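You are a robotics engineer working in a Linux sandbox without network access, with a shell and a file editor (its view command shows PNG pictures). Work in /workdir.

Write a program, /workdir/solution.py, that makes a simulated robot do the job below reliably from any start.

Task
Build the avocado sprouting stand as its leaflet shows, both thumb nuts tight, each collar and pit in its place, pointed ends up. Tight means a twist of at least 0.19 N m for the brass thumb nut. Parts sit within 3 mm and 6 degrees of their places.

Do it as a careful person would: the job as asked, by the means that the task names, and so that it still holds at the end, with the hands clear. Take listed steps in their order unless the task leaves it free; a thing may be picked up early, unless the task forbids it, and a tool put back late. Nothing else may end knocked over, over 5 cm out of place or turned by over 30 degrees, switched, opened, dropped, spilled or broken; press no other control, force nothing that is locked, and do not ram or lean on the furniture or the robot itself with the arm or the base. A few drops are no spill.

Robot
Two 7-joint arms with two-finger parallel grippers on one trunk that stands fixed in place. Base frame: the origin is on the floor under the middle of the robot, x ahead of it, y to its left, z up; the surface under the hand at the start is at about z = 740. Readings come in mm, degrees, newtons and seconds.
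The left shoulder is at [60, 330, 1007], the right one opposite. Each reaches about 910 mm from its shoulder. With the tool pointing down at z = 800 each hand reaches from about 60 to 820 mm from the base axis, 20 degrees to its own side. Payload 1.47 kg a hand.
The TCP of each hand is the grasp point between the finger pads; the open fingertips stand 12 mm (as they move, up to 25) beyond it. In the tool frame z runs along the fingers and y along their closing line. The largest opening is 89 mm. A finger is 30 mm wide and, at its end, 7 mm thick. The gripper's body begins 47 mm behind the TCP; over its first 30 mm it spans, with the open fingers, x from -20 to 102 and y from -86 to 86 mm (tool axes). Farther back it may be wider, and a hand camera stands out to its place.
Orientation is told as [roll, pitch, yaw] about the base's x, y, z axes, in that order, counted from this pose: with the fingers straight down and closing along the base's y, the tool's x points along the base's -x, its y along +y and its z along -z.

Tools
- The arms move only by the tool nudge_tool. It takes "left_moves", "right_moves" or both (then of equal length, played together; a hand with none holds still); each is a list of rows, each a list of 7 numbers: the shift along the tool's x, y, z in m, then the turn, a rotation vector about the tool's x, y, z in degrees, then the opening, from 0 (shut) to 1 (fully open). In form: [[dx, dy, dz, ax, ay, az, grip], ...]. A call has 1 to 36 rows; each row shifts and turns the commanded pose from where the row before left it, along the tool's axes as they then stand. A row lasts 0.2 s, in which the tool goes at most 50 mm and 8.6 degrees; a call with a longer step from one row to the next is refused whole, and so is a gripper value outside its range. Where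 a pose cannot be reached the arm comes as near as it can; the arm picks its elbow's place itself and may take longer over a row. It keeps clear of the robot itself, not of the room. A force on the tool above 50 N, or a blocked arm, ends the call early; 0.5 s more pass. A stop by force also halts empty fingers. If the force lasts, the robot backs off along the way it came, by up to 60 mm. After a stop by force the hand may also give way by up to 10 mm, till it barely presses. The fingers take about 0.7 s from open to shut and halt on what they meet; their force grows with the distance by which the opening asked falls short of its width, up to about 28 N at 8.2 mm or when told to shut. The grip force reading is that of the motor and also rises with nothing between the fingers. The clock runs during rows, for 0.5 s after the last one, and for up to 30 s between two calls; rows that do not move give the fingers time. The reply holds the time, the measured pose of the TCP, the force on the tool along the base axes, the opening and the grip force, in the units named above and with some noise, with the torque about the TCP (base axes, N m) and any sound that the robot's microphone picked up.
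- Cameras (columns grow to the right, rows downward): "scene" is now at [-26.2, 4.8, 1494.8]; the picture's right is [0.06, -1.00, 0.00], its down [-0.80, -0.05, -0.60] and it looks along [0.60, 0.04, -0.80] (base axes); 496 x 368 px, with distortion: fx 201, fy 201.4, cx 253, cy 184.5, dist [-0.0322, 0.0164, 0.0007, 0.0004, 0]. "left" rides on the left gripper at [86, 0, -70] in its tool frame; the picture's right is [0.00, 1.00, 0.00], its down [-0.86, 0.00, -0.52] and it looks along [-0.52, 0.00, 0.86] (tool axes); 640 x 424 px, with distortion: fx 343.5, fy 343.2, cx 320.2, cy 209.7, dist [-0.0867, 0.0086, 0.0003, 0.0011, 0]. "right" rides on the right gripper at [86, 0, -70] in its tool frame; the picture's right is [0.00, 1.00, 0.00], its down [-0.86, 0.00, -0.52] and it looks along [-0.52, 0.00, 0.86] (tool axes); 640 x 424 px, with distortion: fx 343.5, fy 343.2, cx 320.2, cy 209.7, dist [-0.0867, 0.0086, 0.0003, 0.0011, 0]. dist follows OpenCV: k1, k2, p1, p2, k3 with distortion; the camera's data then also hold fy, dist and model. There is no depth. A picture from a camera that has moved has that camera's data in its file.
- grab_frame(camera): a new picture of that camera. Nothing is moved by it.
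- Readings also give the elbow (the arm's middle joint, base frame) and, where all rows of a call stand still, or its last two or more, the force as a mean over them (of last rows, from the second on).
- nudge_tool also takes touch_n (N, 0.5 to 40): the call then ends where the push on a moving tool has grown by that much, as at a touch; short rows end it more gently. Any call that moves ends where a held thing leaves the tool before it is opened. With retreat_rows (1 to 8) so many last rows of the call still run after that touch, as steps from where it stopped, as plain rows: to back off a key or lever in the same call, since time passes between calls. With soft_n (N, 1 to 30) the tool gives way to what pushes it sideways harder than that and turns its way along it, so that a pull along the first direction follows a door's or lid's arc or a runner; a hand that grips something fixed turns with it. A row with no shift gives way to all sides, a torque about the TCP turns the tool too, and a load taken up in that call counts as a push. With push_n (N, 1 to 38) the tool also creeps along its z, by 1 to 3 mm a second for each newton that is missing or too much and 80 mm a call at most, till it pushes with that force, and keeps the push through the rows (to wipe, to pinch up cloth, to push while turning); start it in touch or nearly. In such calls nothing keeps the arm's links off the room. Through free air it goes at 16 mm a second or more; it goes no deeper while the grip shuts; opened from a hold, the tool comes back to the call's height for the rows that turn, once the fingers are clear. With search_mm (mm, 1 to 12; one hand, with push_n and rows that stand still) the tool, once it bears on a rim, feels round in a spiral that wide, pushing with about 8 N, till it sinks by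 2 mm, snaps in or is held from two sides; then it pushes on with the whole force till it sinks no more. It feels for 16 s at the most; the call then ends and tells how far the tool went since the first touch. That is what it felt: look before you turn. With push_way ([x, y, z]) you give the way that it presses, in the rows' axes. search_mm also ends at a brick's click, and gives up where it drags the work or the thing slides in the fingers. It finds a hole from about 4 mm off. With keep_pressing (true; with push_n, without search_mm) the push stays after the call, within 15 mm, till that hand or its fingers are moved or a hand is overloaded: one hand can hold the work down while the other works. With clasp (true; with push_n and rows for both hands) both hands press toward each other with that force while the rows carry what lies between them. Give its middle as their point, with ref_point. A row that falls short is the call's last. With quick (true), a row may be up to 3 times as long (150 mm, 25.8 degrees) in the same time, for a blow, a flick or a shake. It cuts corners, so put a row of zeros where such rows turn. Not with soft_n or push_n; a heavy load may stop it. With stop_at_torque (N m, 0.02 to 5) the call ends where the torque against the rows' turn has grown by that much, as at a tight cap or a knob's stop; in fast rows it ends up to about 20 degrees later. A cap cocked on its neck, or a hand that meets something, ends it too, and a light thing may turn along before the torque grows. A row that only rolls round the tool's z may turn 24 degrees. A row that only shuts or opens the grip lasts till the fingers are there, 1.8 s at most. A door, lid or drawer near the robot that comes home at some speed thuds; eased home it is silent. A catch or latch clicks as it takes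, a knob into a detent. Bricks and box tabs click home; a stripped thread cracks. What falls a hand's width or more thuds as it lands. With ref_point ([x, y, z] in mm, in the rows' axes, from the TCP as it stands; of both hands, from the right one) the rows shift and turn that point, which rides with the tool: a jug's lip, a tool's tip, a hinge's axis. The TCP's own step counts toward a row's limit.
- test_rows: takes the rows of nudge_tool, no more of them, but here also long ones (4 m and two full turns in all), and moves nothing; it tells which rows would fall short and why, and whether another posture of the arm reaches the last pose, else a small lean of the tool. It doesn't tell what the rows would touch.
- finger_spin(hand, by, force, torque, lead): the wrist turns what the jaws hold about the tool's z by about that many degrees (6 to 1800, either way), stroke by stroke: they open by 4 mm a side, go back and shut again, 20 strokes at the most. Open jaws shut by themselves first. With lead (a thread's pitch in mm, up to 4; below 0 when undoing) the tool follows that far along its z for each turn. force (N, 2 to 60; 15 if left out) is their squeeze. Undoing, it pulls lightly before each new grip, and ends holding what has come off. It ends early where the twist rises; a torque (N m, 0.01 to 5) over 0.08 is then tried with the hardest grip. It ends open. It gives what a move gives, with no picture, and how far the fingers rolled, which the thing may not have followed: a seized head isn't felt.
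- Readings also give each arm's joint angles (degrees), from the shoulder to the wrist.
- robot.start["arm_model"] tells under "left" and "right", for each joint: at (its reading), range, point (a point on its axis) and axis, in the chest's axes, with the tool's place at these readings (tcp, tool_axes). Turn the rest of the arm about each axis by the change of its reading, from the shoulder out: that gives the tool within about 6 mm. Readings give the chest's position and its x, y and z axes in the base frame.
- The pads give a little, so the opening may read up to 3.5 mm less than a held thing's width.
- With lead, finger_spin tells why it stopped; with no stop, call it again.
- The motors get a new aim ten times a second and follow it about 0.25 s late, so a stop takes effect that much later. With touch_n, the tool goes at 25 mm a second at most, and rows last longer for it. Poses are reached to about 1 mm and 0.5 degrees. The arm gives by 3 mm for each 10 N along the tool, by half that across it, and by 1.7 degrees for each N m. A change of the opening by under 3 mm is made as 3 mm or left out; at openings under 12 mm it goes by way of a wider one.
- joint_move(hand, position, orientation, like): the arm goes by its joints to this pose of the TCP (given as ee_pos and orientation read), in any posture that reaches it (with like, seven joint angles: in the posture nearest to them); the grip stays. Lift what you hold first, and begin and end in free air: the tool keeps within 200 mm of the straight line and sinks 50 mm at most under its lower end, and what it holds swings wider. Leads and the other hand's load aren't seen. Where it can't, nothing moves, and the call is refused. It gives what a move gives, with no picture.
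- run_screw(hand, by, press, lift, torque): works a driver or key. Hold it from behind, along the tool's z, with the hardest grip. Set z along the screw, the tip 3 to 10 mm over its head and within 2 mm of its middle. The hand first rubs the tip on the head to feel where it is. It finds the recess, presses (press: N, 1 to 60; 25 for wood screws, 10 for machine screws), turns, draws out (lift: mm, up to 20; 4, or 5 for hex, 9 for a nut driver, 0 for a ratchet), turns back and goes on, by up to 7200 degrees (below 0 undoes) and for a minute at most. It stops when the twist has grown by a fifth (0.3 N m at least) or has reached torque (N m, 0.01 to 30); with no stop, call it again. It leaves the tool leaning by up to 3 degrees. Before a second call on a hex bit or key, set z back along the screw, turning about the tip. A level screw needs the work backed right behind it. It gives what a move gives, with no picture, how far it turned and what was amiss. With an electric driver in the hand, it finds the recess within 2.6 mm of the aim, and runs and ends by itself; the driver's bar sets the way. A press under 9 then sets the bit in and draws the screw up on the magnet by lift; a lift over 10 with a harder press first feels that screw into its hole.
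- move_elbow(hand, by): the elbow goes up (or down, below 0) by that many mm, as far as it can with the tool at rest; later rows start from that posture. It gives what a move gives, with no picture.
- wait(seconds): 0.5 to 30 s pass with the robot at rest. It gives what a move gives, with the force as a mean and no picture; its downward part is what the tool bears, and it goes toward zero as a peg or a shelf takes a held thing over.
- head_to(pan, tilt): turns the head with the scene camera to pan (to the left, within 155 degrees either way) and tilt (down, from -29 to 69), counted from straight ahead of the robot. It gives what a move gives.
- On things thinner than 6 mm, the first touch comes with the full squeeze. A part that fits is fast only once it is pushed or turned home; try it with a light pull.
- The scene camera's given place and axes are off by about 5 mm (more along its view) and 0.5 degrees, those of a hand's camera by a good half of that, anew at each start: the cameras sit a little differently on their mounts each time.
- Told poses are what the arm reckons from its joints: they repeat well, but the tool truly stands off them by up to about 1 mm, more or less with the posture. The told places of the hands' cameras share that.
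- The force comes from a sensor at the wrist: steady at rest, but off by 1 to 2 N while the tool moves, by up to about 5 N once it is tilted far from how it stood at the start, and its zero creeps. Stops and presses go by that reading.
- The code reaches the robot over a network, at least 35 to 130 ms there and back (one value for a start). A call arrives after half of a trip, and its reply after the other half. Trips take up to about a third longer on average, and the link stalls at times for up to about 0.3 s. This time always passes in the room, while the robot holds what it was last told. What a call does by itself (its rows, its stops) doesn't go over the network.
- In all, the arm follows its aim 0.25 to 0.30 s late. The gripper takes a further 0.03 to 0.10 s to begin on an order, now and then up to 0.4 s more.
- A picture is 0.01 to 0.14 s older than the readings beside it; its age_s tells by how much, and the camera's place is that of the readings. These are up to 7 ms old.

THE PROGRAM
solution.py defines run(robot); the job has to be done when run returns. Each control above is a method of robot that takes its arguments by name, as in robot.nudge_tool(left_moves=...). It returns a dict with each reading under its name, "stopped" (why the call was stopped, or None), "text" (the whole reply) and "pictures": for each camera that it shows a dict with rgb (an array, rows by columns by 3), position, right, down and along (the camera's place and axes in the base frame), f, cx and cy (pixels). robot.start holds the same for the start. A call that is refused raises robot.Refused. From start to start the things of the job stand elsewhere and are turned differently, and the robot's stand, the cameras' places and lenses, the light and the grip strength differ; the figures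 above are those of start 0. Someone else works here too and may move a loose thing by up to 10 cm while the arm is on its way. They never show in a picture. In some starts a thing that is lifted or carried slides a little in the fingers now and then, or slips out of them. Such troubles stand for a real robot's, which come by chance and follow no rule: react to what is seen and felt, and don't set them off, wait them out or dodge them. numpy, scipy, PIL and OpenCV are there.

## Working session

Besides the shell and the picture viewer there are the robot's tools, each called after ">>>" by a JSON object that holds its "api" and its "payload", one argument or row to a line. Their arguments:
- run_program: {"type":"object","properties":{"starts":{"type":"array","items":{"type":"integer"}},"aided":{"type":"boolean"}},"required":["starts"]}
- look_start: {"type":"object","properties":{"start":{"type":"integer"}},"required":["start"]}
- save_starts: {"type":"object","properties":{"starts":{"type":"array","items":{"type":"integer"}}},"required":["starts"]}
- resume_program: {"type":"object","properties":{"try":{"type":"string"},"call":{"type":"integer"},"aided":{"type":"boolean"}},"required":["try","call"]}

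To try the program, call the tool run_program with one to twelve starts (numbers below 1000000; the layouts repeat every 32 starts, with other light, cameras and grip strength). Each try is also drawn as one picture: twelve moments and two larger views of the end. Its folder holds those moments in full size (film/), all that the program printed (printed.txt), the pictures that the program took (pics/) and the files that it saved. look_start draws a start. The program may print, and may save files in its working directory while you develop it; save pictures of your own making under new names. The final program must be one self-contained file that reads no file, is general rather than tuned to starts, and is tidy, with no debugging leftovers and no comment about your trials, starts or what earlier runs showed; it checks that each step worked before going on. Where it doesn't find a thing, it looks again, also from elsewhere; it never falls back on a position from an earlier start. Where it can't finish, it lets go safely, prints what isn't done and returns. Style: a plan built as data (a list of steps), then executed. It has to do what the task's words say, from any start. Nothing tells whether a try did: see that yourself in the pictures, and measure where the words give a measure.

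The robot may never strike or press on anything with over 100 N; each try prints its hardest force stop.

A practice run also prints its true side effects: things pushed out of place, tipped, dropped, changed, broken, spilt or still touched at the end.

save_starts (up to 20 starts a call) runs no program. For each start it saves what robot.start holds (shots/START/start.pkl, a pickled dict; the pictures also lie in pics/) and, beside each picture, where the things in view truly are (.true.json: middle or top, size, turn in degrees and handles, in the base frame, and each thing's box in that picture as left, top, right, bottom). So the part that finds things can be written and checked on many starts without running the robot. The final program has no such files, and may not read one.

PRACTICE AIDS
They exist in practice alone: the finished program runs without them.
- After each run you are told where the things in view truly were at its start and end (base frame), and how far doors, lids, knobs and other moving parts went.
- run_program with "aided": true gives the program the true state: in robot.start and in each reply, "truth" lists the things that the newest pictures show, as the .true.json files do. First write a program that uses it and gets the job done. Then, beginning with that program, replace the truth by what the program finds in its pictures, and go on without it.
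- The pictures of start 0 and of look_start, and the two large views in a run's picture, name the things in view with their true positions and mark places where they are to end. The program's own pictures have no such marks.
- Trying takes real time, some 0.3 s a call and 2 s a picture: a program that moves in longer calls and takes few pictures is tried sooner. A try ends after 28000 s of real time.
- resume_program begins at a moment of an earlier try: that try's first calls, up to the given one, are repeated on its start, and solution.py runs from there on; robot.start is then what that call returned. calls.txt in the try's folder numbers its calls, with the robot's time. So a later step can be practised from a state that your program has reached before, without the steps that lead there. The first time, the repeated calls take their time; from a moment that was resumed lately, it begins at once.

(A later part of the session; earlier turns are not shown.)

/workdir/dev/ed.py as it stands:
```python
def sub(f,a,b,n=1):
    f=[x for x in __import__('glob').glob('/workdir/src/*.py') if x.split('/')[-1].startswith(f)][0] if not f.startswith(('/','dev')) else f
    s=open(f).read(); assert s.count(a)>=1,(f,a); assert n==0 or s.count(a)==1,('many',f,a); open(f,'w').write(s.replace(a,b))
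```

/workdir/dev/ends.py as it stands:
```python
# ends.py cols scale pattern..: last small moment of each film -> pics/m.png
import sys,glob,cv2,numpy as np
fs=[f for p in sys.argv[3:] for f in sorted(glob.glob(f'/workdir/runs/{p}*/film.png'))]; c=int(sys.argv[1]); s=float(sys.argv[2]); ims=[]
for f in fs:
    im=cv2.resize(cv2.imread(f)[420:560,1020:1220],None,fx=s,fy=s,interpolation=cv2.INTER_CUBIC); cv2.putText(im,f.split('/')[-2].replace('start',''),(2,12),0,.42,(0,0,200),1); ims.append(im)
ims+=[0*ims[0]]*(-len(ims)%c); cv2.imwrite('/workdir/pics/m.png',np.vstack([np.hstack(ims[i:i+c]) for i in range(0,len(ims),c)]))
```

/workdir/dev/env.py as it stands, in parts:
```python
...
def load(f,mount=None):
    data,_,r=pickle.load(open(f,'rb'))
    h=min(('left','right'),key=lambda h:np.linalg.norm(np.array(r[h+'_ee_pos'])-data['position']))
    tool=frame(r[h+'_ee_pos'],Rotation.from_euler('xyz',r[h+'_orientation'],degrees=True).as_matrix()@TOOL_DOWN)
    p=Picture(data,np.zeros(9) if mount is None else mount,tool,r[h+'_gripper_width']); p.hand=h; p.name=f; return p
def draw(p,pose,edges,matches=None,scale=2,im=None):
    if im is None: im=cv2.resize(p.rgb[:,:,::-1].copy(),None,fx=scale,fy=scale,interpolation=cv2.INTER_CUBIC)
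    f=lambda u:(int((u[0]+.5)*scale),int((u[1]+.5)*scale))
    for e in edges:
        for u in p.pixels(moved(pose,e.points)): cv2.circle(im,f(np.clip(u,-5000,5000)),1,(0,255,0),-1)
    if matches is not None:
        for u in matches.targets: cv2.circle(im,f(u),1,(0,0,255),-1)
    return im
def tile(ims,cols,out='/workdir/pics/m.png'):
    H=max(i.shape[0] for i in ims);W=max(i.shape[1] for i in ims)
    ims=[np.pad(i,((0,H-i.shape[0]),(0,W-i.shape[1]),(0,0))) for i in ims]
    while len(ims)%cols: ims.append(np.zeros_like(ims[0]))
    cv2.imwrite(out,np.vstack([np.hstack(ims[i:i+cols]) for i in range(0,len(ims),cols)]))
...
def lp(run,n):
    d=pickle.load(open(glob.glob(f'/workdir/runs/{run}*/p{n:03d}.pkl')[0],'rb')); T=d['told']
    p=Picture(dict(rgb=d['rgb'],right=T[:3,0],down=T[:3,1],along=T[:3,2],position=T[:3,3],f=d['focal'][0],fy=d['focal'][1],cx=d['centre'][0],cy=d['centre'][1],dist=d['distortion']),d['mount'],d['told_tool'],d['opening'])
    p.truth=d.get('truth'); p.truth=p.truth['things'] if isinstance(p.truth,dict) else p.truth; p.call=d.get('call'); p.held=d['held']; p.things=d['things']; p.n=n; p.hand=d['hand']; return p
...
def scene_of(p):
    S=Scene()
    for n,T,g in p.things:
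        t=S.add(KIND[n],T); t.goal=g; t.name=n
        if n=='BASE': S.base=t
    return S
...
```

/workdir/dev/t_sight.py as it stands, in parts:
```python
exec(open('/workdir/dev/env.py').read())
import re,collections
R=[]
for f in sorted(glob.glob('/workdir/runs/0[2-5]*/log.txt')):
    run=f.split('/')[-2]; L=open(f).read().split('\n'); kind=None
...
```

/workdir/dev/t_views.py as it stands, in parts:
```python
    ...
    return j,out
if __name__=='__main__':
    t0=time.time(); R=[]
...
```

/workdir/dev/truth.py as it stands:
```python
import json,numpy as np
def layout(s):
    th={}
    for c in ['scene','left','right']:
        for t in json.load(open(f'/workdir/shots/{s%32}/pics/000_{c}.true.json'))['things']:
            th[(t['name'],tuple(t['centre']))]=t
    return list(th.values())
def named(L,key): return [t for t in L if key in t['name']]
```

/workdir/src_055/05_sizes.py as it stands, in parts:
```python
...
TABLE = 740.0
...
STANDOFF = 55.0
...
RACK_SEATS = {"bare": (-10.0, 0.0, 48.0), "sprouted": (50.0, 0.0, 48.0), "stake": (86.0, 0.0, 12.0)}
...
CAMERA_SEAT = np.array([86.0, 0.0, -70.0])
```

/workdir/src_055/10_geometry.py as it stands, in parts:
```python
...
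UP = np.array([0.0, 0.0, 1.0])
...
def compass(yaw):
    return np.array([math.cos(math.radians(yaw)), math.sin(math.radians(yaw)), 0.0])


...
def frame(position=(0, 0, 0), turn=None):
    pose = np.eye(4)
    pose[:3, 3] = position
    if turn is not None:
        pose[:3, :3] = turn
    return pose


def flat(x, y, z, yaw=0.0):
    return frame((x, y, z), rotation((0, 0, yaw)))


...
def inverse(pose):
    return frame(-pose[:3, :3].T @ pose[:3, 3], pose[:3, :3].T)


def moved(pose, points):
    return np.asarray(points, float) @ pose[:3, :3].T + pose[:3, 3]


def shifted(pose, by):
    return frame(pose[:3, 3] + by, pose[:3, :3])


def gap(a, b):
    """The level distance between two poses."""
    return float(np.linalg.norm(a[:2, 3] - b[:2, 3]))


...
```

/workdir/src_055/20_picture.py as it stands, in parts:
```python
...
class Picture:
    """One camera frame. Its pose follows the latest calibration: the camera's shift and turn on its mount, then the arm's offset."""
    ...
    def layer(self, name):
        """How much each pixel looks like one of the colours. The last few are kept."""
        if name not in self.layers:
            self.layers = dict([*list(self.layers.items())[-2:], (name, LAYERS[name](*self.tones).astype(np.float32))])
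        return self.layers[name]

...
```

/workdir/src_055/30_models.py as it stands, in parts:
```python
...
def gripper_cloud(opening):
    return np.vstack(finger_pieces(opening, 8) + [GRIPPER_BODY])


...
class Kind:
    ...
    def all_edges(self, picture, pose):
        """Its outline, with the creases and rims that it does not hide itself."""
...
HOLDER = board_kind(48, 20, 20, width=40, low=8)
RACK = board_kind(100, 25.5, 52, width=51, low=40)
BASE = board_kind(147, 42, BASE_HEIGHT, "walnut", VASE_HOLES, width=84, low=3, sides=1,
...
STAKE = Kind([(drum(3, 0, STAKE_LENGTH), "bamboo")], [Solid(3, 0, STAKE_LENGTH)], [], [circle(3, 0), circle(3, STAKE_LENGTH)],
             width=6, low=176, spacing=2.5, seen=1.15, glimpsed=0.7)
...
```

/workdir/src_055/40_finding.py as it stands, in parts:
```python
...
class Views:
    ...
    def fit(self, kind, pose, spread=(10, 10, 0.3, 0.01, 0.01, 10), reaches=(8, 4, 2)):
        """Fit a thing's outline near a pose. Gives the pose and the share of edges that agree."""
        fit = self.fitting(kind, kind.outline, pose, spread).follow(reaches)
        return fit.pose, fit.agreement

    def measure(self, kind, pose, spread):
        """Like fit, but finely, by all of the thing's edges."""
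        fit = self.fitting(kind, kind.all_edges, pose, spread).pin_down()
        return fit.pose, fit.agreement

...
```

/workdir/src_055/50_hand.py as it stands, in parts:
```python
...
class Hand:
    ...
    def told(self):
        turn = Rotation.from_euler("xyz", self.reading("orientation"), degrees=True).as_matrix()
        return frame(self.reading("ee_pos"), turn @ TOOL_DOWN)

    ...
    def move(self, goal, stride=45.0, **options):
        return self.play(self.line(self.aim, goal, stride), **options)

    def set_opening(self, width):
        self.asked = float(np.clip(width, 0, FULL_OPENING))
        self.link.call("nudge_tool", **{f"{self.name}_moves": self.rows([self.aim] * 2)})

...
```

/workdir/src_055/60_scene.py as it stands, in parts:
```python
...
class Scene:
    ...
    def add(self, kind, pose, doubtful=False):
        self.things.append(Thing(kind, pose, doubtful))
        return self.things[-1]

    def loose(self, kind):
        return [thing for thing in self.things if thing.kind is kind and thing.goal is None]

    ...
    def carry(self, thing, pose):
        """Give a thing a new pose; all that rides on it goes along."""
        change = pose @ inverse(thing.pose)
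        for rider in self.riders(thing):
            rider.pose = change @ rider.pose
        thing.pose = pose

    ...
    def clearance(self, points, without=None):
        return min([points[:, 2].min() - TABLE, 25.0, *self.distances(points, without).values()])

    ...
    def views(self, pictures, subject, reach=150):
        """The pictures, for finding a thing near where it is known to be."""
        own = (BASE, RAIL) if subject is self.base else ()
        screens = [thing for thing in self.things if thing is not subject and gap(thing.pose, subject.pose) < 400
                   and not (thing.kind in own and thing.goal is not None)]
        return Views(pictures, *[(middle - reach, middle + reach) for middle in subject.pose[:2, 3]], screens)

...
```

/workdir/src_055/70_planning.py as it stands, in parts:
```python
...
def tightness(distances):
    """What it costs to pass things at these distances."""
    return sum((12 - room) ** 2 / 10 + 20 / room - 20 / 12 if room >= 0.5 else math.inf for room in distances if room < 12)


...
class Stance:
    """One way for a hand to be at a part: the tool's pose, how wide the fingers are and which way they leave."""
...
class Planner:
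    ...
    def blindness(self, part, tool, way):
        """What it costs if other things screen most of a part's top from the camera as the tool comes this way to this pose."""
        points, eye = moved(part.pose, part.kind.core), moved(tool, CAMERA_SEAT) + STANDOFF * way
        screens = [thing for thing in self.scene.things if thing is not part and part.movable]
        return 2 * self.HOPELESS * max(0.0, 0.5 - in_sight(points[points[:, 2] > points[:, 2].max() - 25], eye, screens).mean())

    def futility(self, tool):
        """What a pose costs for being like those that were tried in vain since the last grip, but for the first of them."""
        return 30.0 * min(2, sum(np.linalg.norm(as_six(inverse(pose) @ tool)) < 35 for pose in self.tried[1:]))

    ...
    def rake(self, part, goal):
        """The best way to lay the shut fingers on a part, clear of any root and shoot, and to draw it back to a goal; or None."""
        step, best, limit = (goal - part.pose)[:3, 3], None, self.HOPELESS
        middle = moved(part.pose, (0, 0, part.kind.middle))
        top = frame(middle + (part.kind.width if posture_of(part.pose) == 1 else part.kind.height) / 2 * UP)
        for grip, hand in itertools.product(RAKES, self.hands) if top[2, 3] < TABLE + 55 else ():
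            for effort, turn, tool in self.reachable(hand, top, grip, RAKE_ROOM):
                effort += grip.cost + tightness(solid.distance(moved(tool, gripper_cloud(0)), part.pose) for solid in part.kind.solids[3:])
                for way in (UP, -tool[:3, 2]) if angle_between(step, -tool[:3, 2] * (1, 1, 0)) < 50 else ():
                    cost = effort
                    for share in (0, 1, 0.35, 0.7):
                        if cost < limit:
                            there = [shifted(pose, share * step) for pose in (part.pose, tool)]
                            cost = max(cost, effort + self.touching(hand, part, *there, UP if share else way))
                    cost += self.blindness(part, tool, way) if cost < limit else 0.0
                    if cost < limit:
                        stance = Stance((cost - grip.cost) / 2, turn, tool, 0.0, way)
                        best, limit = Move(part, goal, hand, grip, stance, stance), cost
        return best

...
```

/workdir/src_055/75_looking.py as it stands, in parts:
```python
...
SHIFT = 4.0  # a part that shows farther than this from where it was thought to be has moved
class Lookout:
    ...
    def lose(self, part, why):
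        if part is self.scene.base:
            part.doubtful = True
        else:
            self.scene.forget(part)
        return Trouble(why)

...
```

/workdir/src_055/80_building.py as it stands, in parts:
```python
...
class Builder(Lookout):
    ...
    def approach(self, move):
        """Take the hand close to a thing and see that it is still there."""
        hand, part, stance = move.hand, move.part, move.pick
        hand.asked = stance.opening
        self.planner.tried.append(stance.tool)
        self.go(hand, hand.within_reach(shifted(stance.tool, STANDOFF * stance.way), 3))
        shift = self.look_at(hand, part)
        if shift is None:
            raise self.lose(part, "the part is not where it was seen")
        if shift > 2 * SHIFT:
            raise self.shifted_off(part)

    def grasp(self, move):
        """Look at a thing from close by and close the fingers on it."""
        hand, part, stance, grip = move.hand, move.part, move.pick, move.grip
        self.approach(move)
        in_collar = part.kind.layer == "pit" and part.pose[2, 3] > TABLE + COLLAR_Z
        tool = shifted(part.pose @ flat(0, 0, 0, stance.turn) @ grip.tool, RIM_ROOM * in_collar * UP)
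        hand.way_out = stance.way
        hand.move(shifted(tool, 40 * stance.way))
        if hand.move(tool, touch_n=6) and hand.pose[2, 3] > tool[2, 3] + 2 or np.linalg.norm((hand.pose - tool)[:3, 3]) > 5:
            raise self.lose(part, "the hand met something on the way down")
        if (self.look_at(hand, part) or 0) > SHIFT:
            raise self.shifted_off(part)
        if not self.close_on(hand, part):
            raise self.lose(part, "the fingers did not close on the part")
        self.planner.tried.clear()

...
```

View /workdir/pics/m.png

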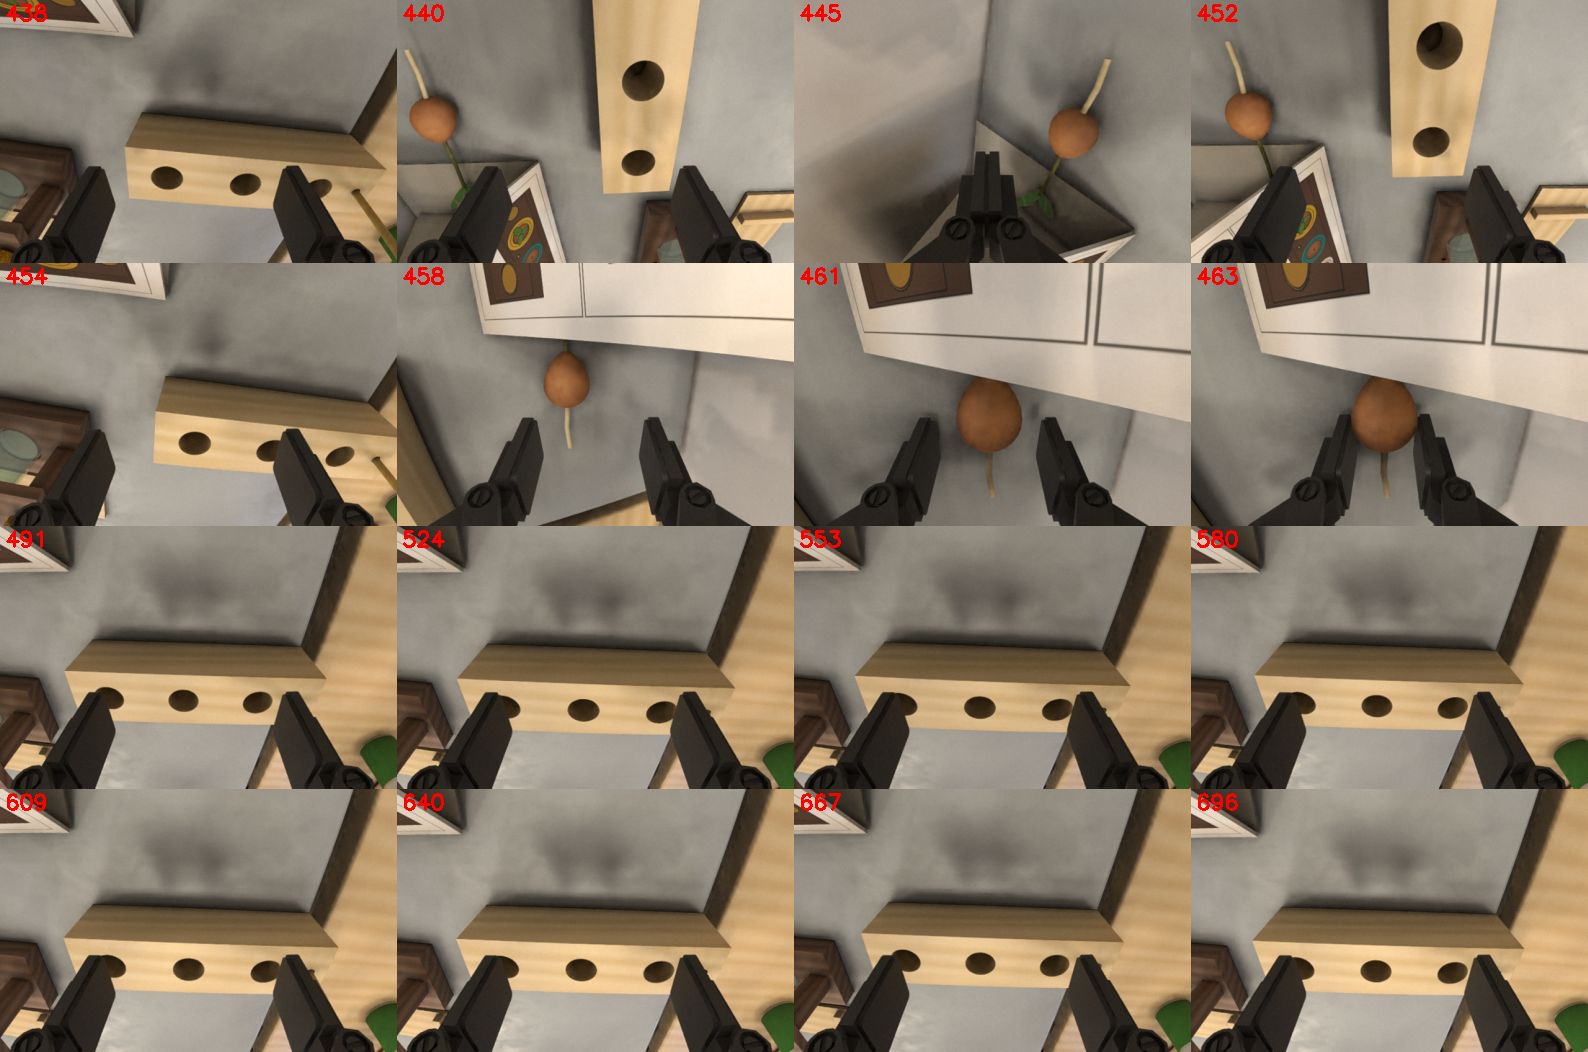

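```bash
cd /workdir; cat > dev/t_rack.py <<'P'
exec(open('/workdir/dev/env.py').read())
import re
def jp(run,n):
    f=glob.glob(f'/workdir/runs/{run}/pics/{n:03d}_*.png')[0]; d=json.load(open(f[:-3]+'json')); d['rgb']=cv2.imread(f)[:,:,::-1].copy()
    p=Picture(d,np.zeros(9),None,73); seat=frame(CAMERA_SEAT,np.array([(0,1,0),(-.857,0,-.515),(-.515,0,.857)]).T); p.told_tool=p.told@inverse(seat); p.n=n; return p
def parts(V,pose,kind=RACK):
    sp=(6,6,.02,.02,.02,4); rough,c=V.fit(kind,pose,sp,(12,6,3,2)); fine,e=V.measure(kind,rough if c>.3 else pose,np.minimum(sp,1.5)); return fine,c,e
def cases():
    C=[]
    for f in sorted(glob.glob('/workdir/runs/0[2-5]*/log.txt')):
        run=f.split('/')[-2]
        for m in re.finditer(r'study RACK p\[(\d+)\] ag([\d.]+)',open(f).read()) if run>='024' else ():
            try: p=lp(run,int(m[1]))
            except Exception: continue
            S=scene_of(p); r=S.loose(RACK)[0]; C.append((run,p,S,r))
    for n in (491,524,553,580,609,640,667,696):
        p=jp('056_start618',n); S=Scene(); T=flat(719,-361,TABLE,-87)@frame((-86,0,0)); r=S.add(RACK,T); S.add(STAKE,T@frame(RACK_SEATS['stake'])); C.append(('618',p,S,r))
    return C
if __name__=='__main__':
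  ims=[];A=[]
  for run,p,S,r in cases():
    V=S.views([p],r); f,c,e=parts(V,r.pose); A.append((c,e))
    if c+e<1.0 or run=='618':
        print(run,p.n,'colour %.2f edges %.2f'%(c,e),(f-r.pose)[:2,3]); 
        im=draw(p,f,RACK.all_edges(p,f),scale=1); L=cv2.cvtColor((np.clip(p.layer('pine'),0,1)*255).astype(np.uint8),cv2.COLOR_GRAY2BGR); cv2.putText(im,f'{run} {p.n}',(5,20),0,.7,(0,0,255),2)
        ims.append([cv2.resize(x,None,fx=.62,fy=.62,interpolation=cv2.INTER_AREA) for x in (im,L)])
  A=np.array(A); print(len(A),np.percentile(A,[0,5,25,50,75],axis=0).T)
  tile(sum(ims[:-8][::max(1,len(ims[:-8])//4)][:4]+ims[-8::4],[]),4)
P
python dev/t_rack.py; grep -n -i "pine" src/*.py | cut -c1-200; grep -n -A22 "def find_rack" src/40_finding.py
```

```text
024_start182 793 colour 0.37 edges 0.49 [-0.1  -3.34]
024_start189 179 colour 0.48 edges 0.51 [-0.23 -0.1 ]
026_start232 155 colour 0.37 edges 0.47 [-0.16 -6.22]
026_start232 167 colour 0.51 edges 0.48 [-0.55 -6.47]
026_start232 168 colour 0.47 edges 0.47 [-0.25 -0.14]
027_start242 127 colour 0.47 edges 0.46 [ 0.64 -0.34]
027_start243 167 colour 0.47 edges 0.46 [ 0.84 -8.75]
032_start263 108 colour 0.46 edges 0.47 [-0.17 -0.06]
034_start263 1 colour 0.50 edges 0.48 [ 0.13 -0.32]
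034_start263 2 colour 0.45 edges 0.49 [-0.04 -0.13]
034_start263 3 colour 0.49 edges 0.50 [0.42 0.57]
042_start266 175 colour 0.42 edges 0.45 [ 0.14 -0.17]
042_start266 176 colour 0.41 edges 0.51 [ 0.24 -0.92]
043_start298 60 colour 0.28 edges 0.33 [ 0.64 -0.06]
045_start360 111 colour 0.42 edges 0.50 [0.39 0.01]
045_start394 101 colour 0.44 edges 0.50 [-0.11 -0.09]
045_start394 102 colour 0.35 edges 0.52 [-0.55  5.27]
045_start394 139 colour 0.33 edges 0.54 [-0.42 -1.2 ]
045_start426 112 colour 0.38 edges 0.54 [ 1.28 -4.78]
045_start426 113 colour 0.44 edges 0.50 [-0.93  0.01]
045_start426 114 colour 0.33 edges 0.39 [ 0.77 -0.4 ]
045_start426 184 colour 0.33 edges 0.46 [ 0.64 -0.02]
045_start426 185 colour 0.37 edges 0.50 [ 1.28 -2.38]
053_start552 121 colour 0.41 edges 0.52 [-0.28 -0.54]
053_start552 122 colour 0.46 edges 0.53 [-0.09 -0.06]
053_start559 17 colour 0.47 edges 0.48 [ 0.1  -0.09]
053_start559 19 colour 0.46 edges 0.53 [-0.03 -0.32]
618 491 colour 0.77 edges 0.83 [3.78 1.23]
618 524 colour 0.78 edges 0.83 [3.4 1.3]
618 553 colour 0.77 edges 0.82 [3.69 1.17]
618 580 colour 0.76 edges 0.82 [3.69 0.94]
618 609 colour 0.76 edges 0.82 [3.68 0.82]
618 640 colour 0.77 edges 0.81 [3.37 1.47]
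618 667 colour 0.77 edges 0.84 [3.71 0.67]
618 696 colour 0.76 edges 0.82 [3.59 1.11]
103 [[0.28 0.37 0.47 0.59 0.76]
 [0.33 0.46 0.51 0.59 0.74]]
src/25_colour.py:32:    "pine": lambda red, blue, light: (ramp(blue, -0.12, -0.24) * ramp(blue, -0.7, -0.55) * ramp(blue + 1.3 * red, 0.03, -0.04)
src/30_models.py:170:def board_kind(half_x, half_y, height, layer="pine", circles=(), **more):
201:    def find_rack(self):
202-        """The rack is told by the pits and the stake that stand in it."""
203-        pits = self.find(PITS["bare"], TABLE + RACK_SEATS["bare"][2], 3)
204-        guesses = [flat(*pit[:2, 3], TABLE, heading(other[:3, 3] - pit[:3, 3])) @ frame((-RACK_SEATS["bare"][0], 0, 0))
205-                   for pit in pits for other in pits if 50 < gap(pit, other) < 70]
206-        fits = [self.fit(RACK, guess) for guess in guesses]
207-        for _, guess in () if best_of(fits, 0.3) else self.guesses(RACK.layer, RACK.slices, TABLE, 3, BOARD_YAWS):
208-            pose, agreement = self.fit(RACK, guess, reaches=(16, 8, 4, 2))
209-            ways = pose, pose @ flat(0, 0, 0, 180)
210-            fits.append((max(ways, key=lambda way: self.fit(STAKE, way @ frame(RACK_SEATS["stake"]))[1]), agreement))
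211-        return best_of(fits, 0.3)
212-
213-    def lying_poses(self, kind, foot=TABLE):
214-        """Where a part may be lying on its side, each as (pose, merit); a pit's shoot and root tell which way it points."""
215-        pit = kind.layer == "pit"
216-        halves = 16 if pit else (np.ptp(kind.pieces[0][0][:, 2]) / 2, max(kind.width / 2, 4.5))
217-        fits = []
218-        for score, guess in self.guesses(kind.layer, [(kind.width / 2, halves)], foot, 3, (0,) if pit else BOARD_YAWS):
219-            yaws = range(0, 360, 45) if pit else (0, 180)
220-            if len(kind.solids) > 3:
221-                belly = moved(guess, (0, 0, PIT_BELLY))
222-                root, stem = (np.linspace(*np.sort(solid.corners[[0, -1], 2]), 12)[2:, None] - PIT_BELLY for solid in kind.solids[3:5])
223-                yaws = [max(range(0, 360, 3), key=lambda yaw: 2 * self.mean("stem", belly + stem * compass(yaw)).sum()
```

View /workdir/pics/m.png

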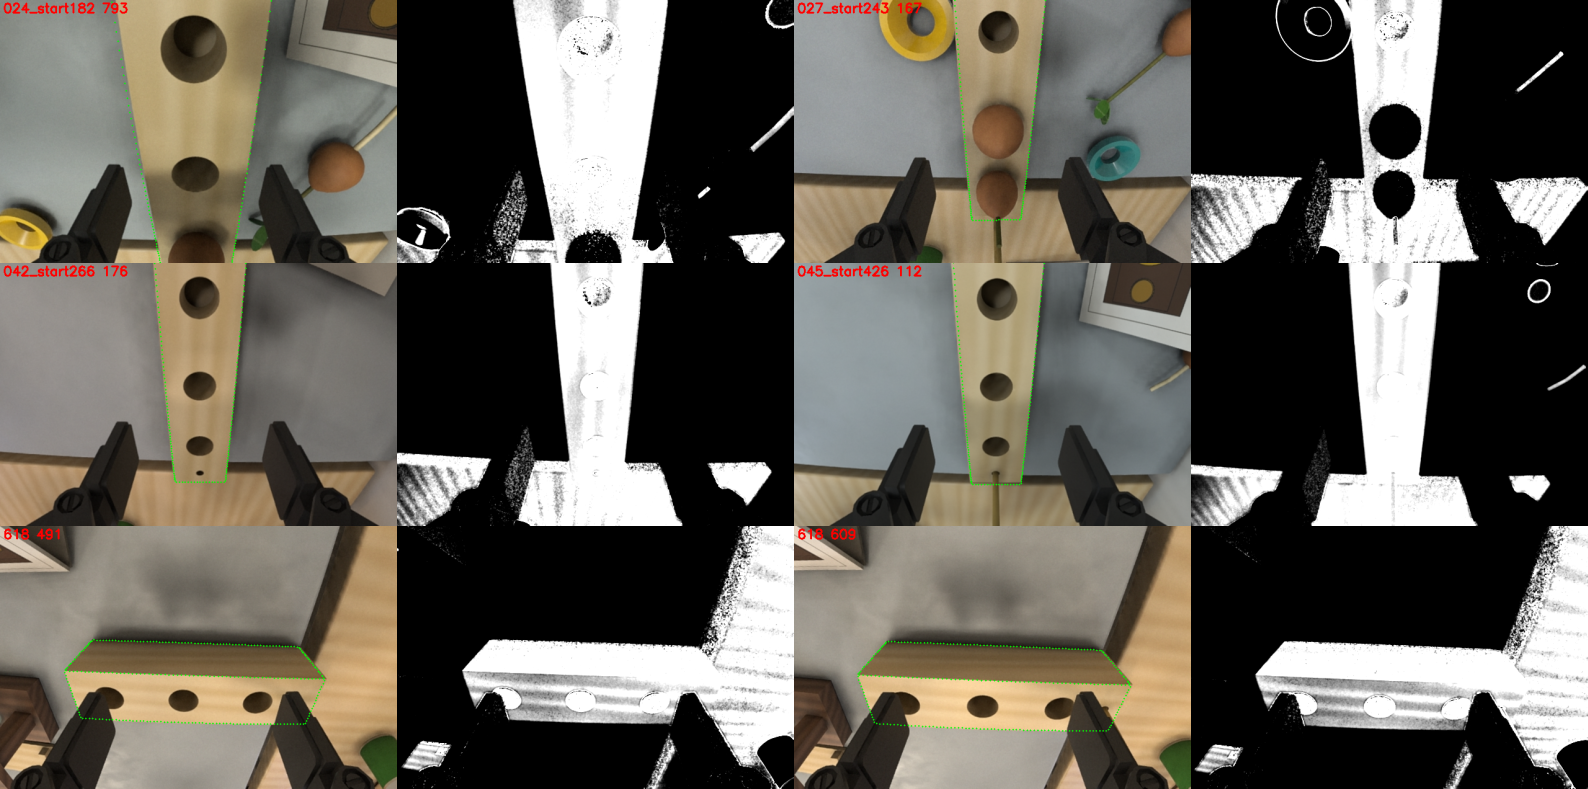

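```bash
cd /workdir; cat > /tmp/a.py <<'P'
exec(open('/workdir/dev/env.py').read())
ims=[]
for f in sorted(glob.glob('runs/056_start618/pics/*.png')):
    n=int(os.path.basename(f)[:3]); d=json.load(open(f[:-3]+'json'))
    if n>463 and d['position'][2]<1130:
        if n<565: print(n,f[-9:-4],np.round(d['position']),np.round(d['along'],2))
        im=cv2.resize(cv2.imread(f),None,fx=.62,fy=.62,interpolation=cv2.INTER_AREA); cv2.putText(im,str(n),(5,20),0,0.7,(0,0,255),2); ims.append(im)
tile(ims[:8]+ims[-4:],4)
P
python /tmp/a.py
```

```text
489 right [ 736. -362.  979.] [ 0.05  0.51 -0.86]
491 right [ 837. -268.  920.] [-0.51 -0.04 -0.86]
495 right [ 729. -191.  930.] [ 0.13 -0.5  -0.86]
498 right [ 908. -292.  963.] [ 0.24 -0.04 -0.97]
522 right [ 738. -358.  980.] [ 0.05  0.51 -0.86]
524 right [ 836. -264.  908.] [-0.52 -0.04 -0.86]
526 right [ 728. -189.  908.] [ 0.13 -0.5  -0.85]
529 right [ 908. -291.  962.] [ 0.24 -0.04 -0.97]
551 right [ 737. -359.  980.] [ 0.04  0.52 -0.86]
553 right [ 836. -265.  910.] [-0.52 -0.04 -0.85]
555 right [ 728. -189.  912.] [ 0.13 -0.5  -0.86]
558 right [ 908. -292.  964.] [ 0.24 -0.04 -0.97]
```

View /workdir/pics/m.png

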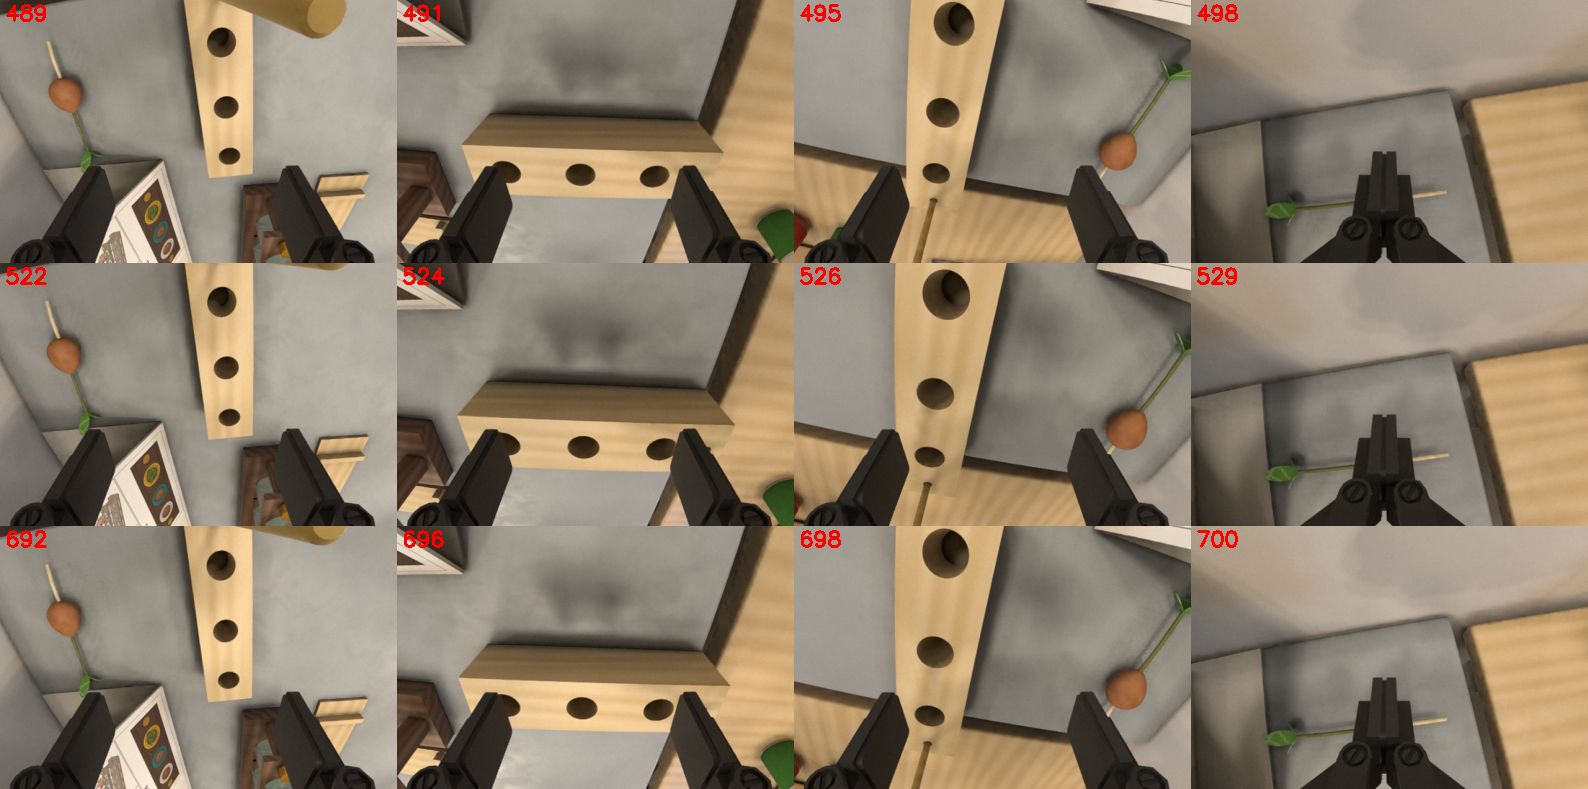

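```bash
cd /workdir; cat > /tmp/c.py <<'P'
__name__='x'; exec(open('/workdir/dev/t_rack.py').read())
g=np.random.default_rng(0); W=[];G=[]
for run,p,S,r in cases()[::2]:
    T,c,e=parts(S.views([p],r),r.pose); G.append(c*(c>.12)+e)
    for _ in range(5):
        S.carry(r,shifted(T,g.uniform(25,100)*compass(g.uniform(0,360)))); f,c,e=parts(S.views([p],r),r.pose); d=(inverse(T)@f)[:2,3]
        if abs(d[1])>8: W.append(c*(c>.12)+e)
print('there',np.percentile(G,[0,2,5,10,25,50]),'misfit sideways',len(W),np.percentile(W,[50,75,90,95,98,100]))
P
python /tmp/c.py; python - <<'P'
import glob,json,os,numpy as np
P={int(os.path.basename(f)[:3]):(f,json.load(open(f))) for f in glob.glob('/workdir/runs/056_start622/pics/*.json')}
rows=[l.split() for l in open('/workdir/runs/056_start622/calls.txt') if l[0].isdigit()]
gr=[r for r in rows if r[3]=='grab_frame']; ks=sorted(P)[-len(gr):]
for r,k in list(zip(gr,ks))[-78:]: print(r[0],r[1],k,P[k][0][-10:-5].strip('_')[0],*np.round(P[k][1]['position']).astype(int),end=' | ')
P
```

```text
there [0.87 0.87 0.92 0.95 1.03 1.21] misfit sideways 235 [0.2  0.31 0.45 0.55 0.71 0.84]
349 953.4 391 r 822 -313 910 | 351 954.9 393 r 823 -313 910 | 354 959.7 397 r 698 54 997 | 361 969.9 404 r 548 75 957 | 363 972.0 406 r 600 104 957 | 365 976.6 408 r 699 -62 959 | 367 978.7 410 r 649 -95 956 | 369 984.2 412 r 799 -486 977 | 372 987.5 415 r 800 -485 922 | 374 989.0 417 r 800 -485 923 | 377 994.2 420 r 692 -50 1038 | 385 1006.8 428 r 643 -174 955 | 387 1008.9 430 r 707 -144 956 | 389 1013.3 433 r 625 35 957 | 391 1015.4 435 r 560 6 957 | 393 1031.1 437 r 708 -330 909 | 396 1034.4 440 r 708 -330 854 | 398 1036.0 442 r 707 -330 854 | 401 1044.2 445 r 361 56 880 | 407 1052.6 451 r 285 70 910 | 409 1056.3 453 r 415 94 910 | 411 1059.9 455 r 416 -39 910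 | 413 1068.0 458 r 360 131 838 | 416 1071.2 461 r 361 131 784 | 418 1072.5 463 r 360 131 784 | 421 1079.2 466 r 610 -150 1062 | 435 1101.4 480 r 635 -252 1044 | 437 1103.5 482 r 702 -230 1042 | 439 1107.9 484 r 642 -43 1041 | 441 1109.9 486 r 574 -65 1041 | 443 1116.6 488 r 834 -485 1091 | 446 1119.8 491 r 837 -487 1039 | 448 1121.4 493 r 837 -486 1039 | 451 1129.0 497 r 662 -172 1131 | 487 1184.9 533 r 660 -173 1133 | 523 1241.8 570 r 662 -174 1131 | 531 1259.5 579 r 661 -156 1088 | 534 1268.2 582 l 632 -26 981 | 540 1284.7 588 r 731 -236 969 | 545 1296.4 593 r 546 74 955 | 547 1298.4 595 r 600 105 956 | 549 1303.3 597 r 700 -62 956 | 551 1305.6 599 r 648 -94 1006 | 553 1307.9 601 r 642 -174 1005 | 555 1309.9 603 r 708 -144 1006 | 557 1314.8 605 r 626 35 955 | 559 1317.6 607 r 561 6 955 | 561 1320.8 609 r 574 -64 1040 | 563 1323.7 611 r 642 -42 1040 | 565 1328.1 614 r 702 -232 1040 | 567 1330.2 616 r 635 -252 1041 | 569 1333.0 618 r 640 -234 1106 | 571 1336.7 620 r 710 -123 1105 | 573 1340.3 622 r 588 -73 1104 | 576 1376.4 625 r 538 -175 1011 | 579 1379.5 628 r 587 -160 991 | 581 1381.0 630 r 587 -160 993 | 584 1385.4 633 r 635 -150 1066 | 597 1409.7 647 r 574 -65 1042 | 599 1411.7 649 r 642 -43 1041 | 601 1416.2 651 r 702 -232 1041 | 603 1418.2 653 r 634 -253 1041 | 605 1429.3 655 r 686 -295 917 | 608 1432.4 658 r 674 -257 881 | 610 1433.9 660 r 674 -257 881 | 613 1437.5 663 r 675 -257 934 | 620 1450.8 670 r 633 -252 1040 | 622 1452.9 672 r 702 -231 1041 | 624 1457.3 674 r 641 -43 1040 | 626 1459.5 676 r 574 -64 1040 | 628 1462.6 678 r 548 74 956 | 630 1464.7 680 r 600 104 956 | 632 1469.5 683 r 700 -63 955 | 634 1472.0 685 r 649 -95 1005 | 636 1474.5 687 r 642 -174 1006 | 638 1476.5 689 r 707 -144 1005 | 640 1481.3 691 r 625 35 956 | 642 1483.4 693 r 560 5 956 | 
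```

```bash
cd /workdir; python - <<'P'
exec(open('dev/ed.py').read())
sub('70','''                    cost += self.blindness(part, tool, way) if cost < limit else 0.0
                    if cost < limit:
                        stance = Stance((cost - grip.cost) / 2, turn, tool, 0.0, way)''','''                    opening = part.kind.width + 22 if way is UP and abs(tool[2, 1]) < 0.1 else 0.0
                    if cost < limit:
                        room = self.scene.clearance(moved(tool, gripper_cloud(round(opening))) + STANDOFF * way, part)
                        cost += tightness([room] if opening else []) + self.blindness(part, tool, way) + self.futility(tool)
                    if cost < limit:
                        stance = Stance((cost - grip.cost) / 2, turn, tool, opening, way)''')
sub('70','''to draw it back to a goal; or None."""''','''to draw it back to a goal; or None.

        The fingers come open where they would hide the part from the camera if they were shut.
        """''')
sub('80','''        self.approach(move)
        tool = shifted(stance.tool, (moved''','''        self.approach(move)
        hand.set_opening(0.0)
        tool = shifted(stance.tool, (moved''')
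sub('80','''        """Take the hand close to a thing and see that it is still there."""
        hand, part, stance = move.hand, move.part, move.pick
''','''        """Take the hand close to a thing and see that it is still there, unless other views have found it there again and again."""
        hand, part, stance = move.hand, move.part, move.pick
        attested = sum(gap(tool, stance.tool) < 30 for tool in self.planner.tried) > 2
''')
sub('80','''        if shift is None:
            raise self.lose(part, "the part is not where it was seen")
        if shift > 2 * SHIFT:''','''        if shift is None and not attested:
            raise self.lose(part, "the part is not where it was seen")
        if (shift or 0) > 2 * SHIFT:''')
sub('30','width=51, low=40)','width=51, low=40, glimpsed=0.72)')
P
grep -n -A14 "def set_opening" src/50_hand.py
python - <<'P'
import glob,json,os,numpy as np,cv2
ims=[]
def add(run,k):
    f=glob.glob(f'/workdir/runs/{run}/pics/{k:03d}_*.png')[0]; im=cv2.resize(cv2.imread(f),None,fx=.62,fy=.62,interpolation=cv2.INTER_AREA); cv2.putText(im,f'{run[-3:]} {k}',(5,20),0,0.7,(0,0,255),2); ims.append(im)
for k in (497,533,570,579): add('056_start622',k)
ks=sorted(int(os.path.basename(f)[:3]) for f in glob.glob('/workdir/runs/056_start612/pics/*.png')); big=[a for a,b in zip(ks,ks[1:]) if b-a>22]; print([(a,b-a) for a,b in zip(ks,ks[1:]) if b-a>22])
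for k in big[-4:]: add('056_start612',k)
ims+=[0*ims[0]]*(-len(ims)%4); cv2.imwrite('/workdir/pics/m.png',np.vstack([np.hstack(ims[i:i+4]) for i in range(0,len(ims),4)]))
P
sed -n '449,470p;523,534p' runs/056_start622/calls.txt | cut -d' ' -f1,2,4 | tr '\n' ';'
```

```text
155:    def set_opening(self, width):
156-        self.asked = float(np.clip(width, 0, FULL_OPENING))
157-        self.link.call("nudge_tool", **{f"{self.name}_moves": self.rows([self.aim] * 2)})
158-
159-    def picture(self):
160-        data = self.link.robot.grab_frame(camera=self.name)["pictures"][self.name]
161-        picture = Picture(data, self.mount, self.told, self.opening)
162-        self.seats.append(as_six(inverse(self.told) @ picture.told))
163-        picture.told_tool = picture.told @ inverse(offset(np.median(self.seats, 0)))
164-        if self.part:
165-            self.part.pose = picture.tool @ self.hold
166-        return picture
167-
168-
169-class Link:
[(283, 37), (649, 37)]
449 1123.1 nudge_tool;450 1128.9 nudge_tool;451 1129.0 grab_frame;452 1130.1 nudge_tool;453 1132.2 nudge_tool;454 1133.2 nudge_tool;455 1141.0 nudge_tool;456 1142.2 nudge_tool;457 1143.2 nudge_tool;458 1144.8 nudge_tool;459 1145.9 nudge_tool;460 1147.4 nudge_tool;461 1148.5 nudge_tool;462 1150.1 nudge_tool;463 1151.0 nudge_tool;464 1152.5 nudge_tool;465 1153.5 nudge_tool;466 1155.0 nudge_tool;467 1156.0 nudge_tool;468 1157.6 nudge_tool;469 1158.7 nudge_tool;470 1160.2 nudge_tool;523 1241.8 grab_frame;524 1243.0 nudge_tool;525 1250.8 nudge_tool;526 1252.6 nudge_tool;527 1253.7 nudge_tool;528 1256.3 nudge_tool;529 1257.5 nudge_tool;530 1259.4 nudge_tool;531 1259.5 grab_frame;532 1263.8 nudge_tool;533 1268.2 nudge_tool;534 1268.2 grab_frame;
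```

View /workdir/pics/m.png

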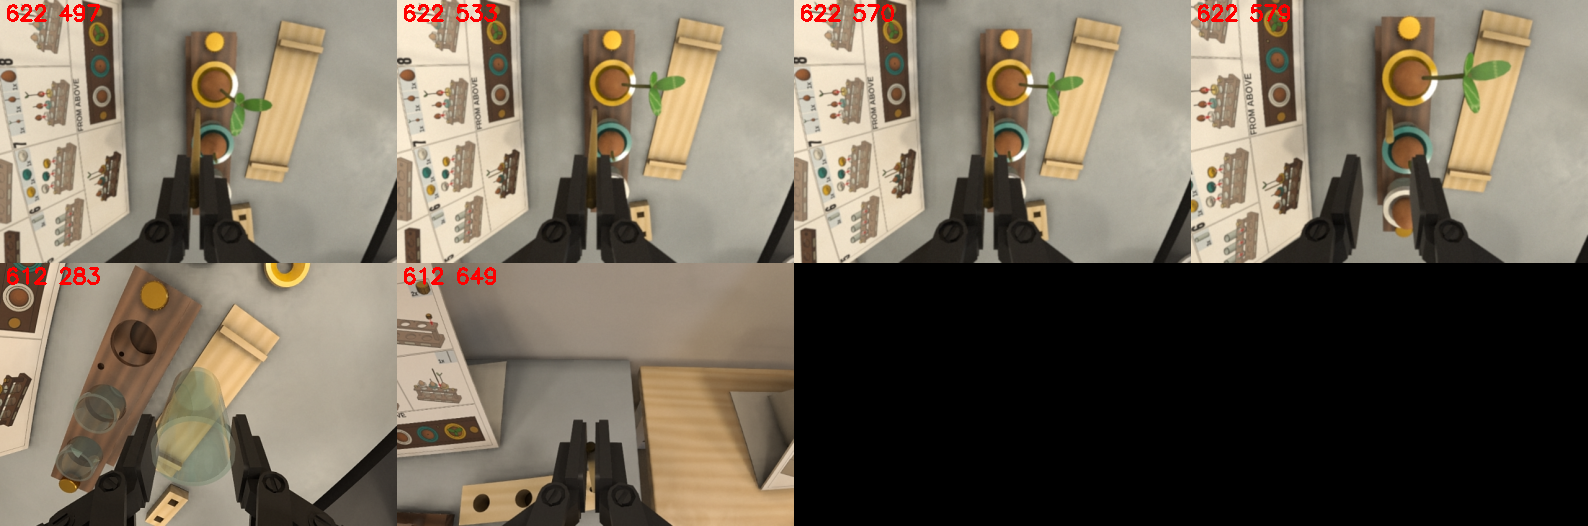

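```bash
cd /workdir && ls && diff -r src src_055; cmp solution.py solution_055.py && echo same; wc -l solution.py; cat dev/build.sh
```

```text
dev
log.txt
pics
runs
scenes
shots
solution.py
solution_035.py
solution_040.py
solution_046.py
solution_054.py
solution_055.py
src
src_035
src_040
src_045
src_046
src_054
src_055
start0
tools_summ.py
diff -r src/30_models.py src_055/30_models.py
184c184
< RACK = board_kind(100, 25.5, 52, width=51, low=40, glimpsed=0.72)
---
> RACK = board_kind(100, 25.5, 52, width=51, low=40)
diff -r src/70_planning.py src_055/70_planning.py
282,285c282
<         """The best way to lay the shut fingers on a part, clear of any root and shoot, and to draw it back to a goal; or None.
< 
<         The fingers come open where they would hide the part from the camera if they were shut.
<         """
---
>         """The best way to lay the shut fingers on a part, clear of any root and shoot, and to draw it back to a goal; or None."""
298c295
<                     opening = part.kind.width + 22 if way is UP and abs(tool[2, 1]) < 0.1 else 0.0
---
>                     cost += self.blindness(part, tool, way) if cost < limit else 0.0
300,303c297
<                         room = self.scene.clearance(moved(tool, gripper_cloud(round(opening))) + STANDOFF * way, part)
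<                         cost += tightness([room] if opening else []) + self.blindness(part, tool, way) + self.futility(tool)
<                     if cost < limit:
<                         stance = Stance((cost - grip.cost) / 2, turn, tool, opening, way)
---
>                         stance = Stance((cost - grip.cost) / 2, turn, tool, 0.0, way)
diff -r src/80_building.py src_055/80_building.py
24c24
<         """Take the hand close to a thing and see that it is still there, unless other views have found it there again and again."""
---
>         """Take the hand close to a thing and see that it is still there."""
26d25
<         attested = sum(gap(tool, stance.tool) < 30 for tool in self.planner.tried) > 2
31c30
<         if shift is None and not attested:
---
>         if shift is None:
33c32
<         if (shift or 0) > 2 * SHIFT:
---
>         if shift > 2 * SHIFT:
288d286
<         hand.set_opening(0.0)
same
2685 solution.py
#!/bin/bash
# build.sh [dev [extra python]]
cd /workdir; python - "$@" <<'P'
import glob,sys
parts=[open(f).read().strip('\n') for f in sorted(glob.glob('src/*.py'))]
s=parts[0]+'\n\n'+'\n\n\n'.join(parts[1:])+'\n'
if len(sys.argv)>1: s+=open('dev/tail.py').read()+'\n'+'\n'.join(sys.argv[2:])+'\n'
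compile(s,'solution.py','exec'); open('solution.py','w').write(s); print(len(s.splitlines()),'lines')
P
```

```bash
cd /workdir && python dev/ends.py 4 1.8 056 && ls -la pics/m.png
```

```text
-rw-r--r-- 1 agent agent 1233520 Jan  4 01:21 pics/m.png
```

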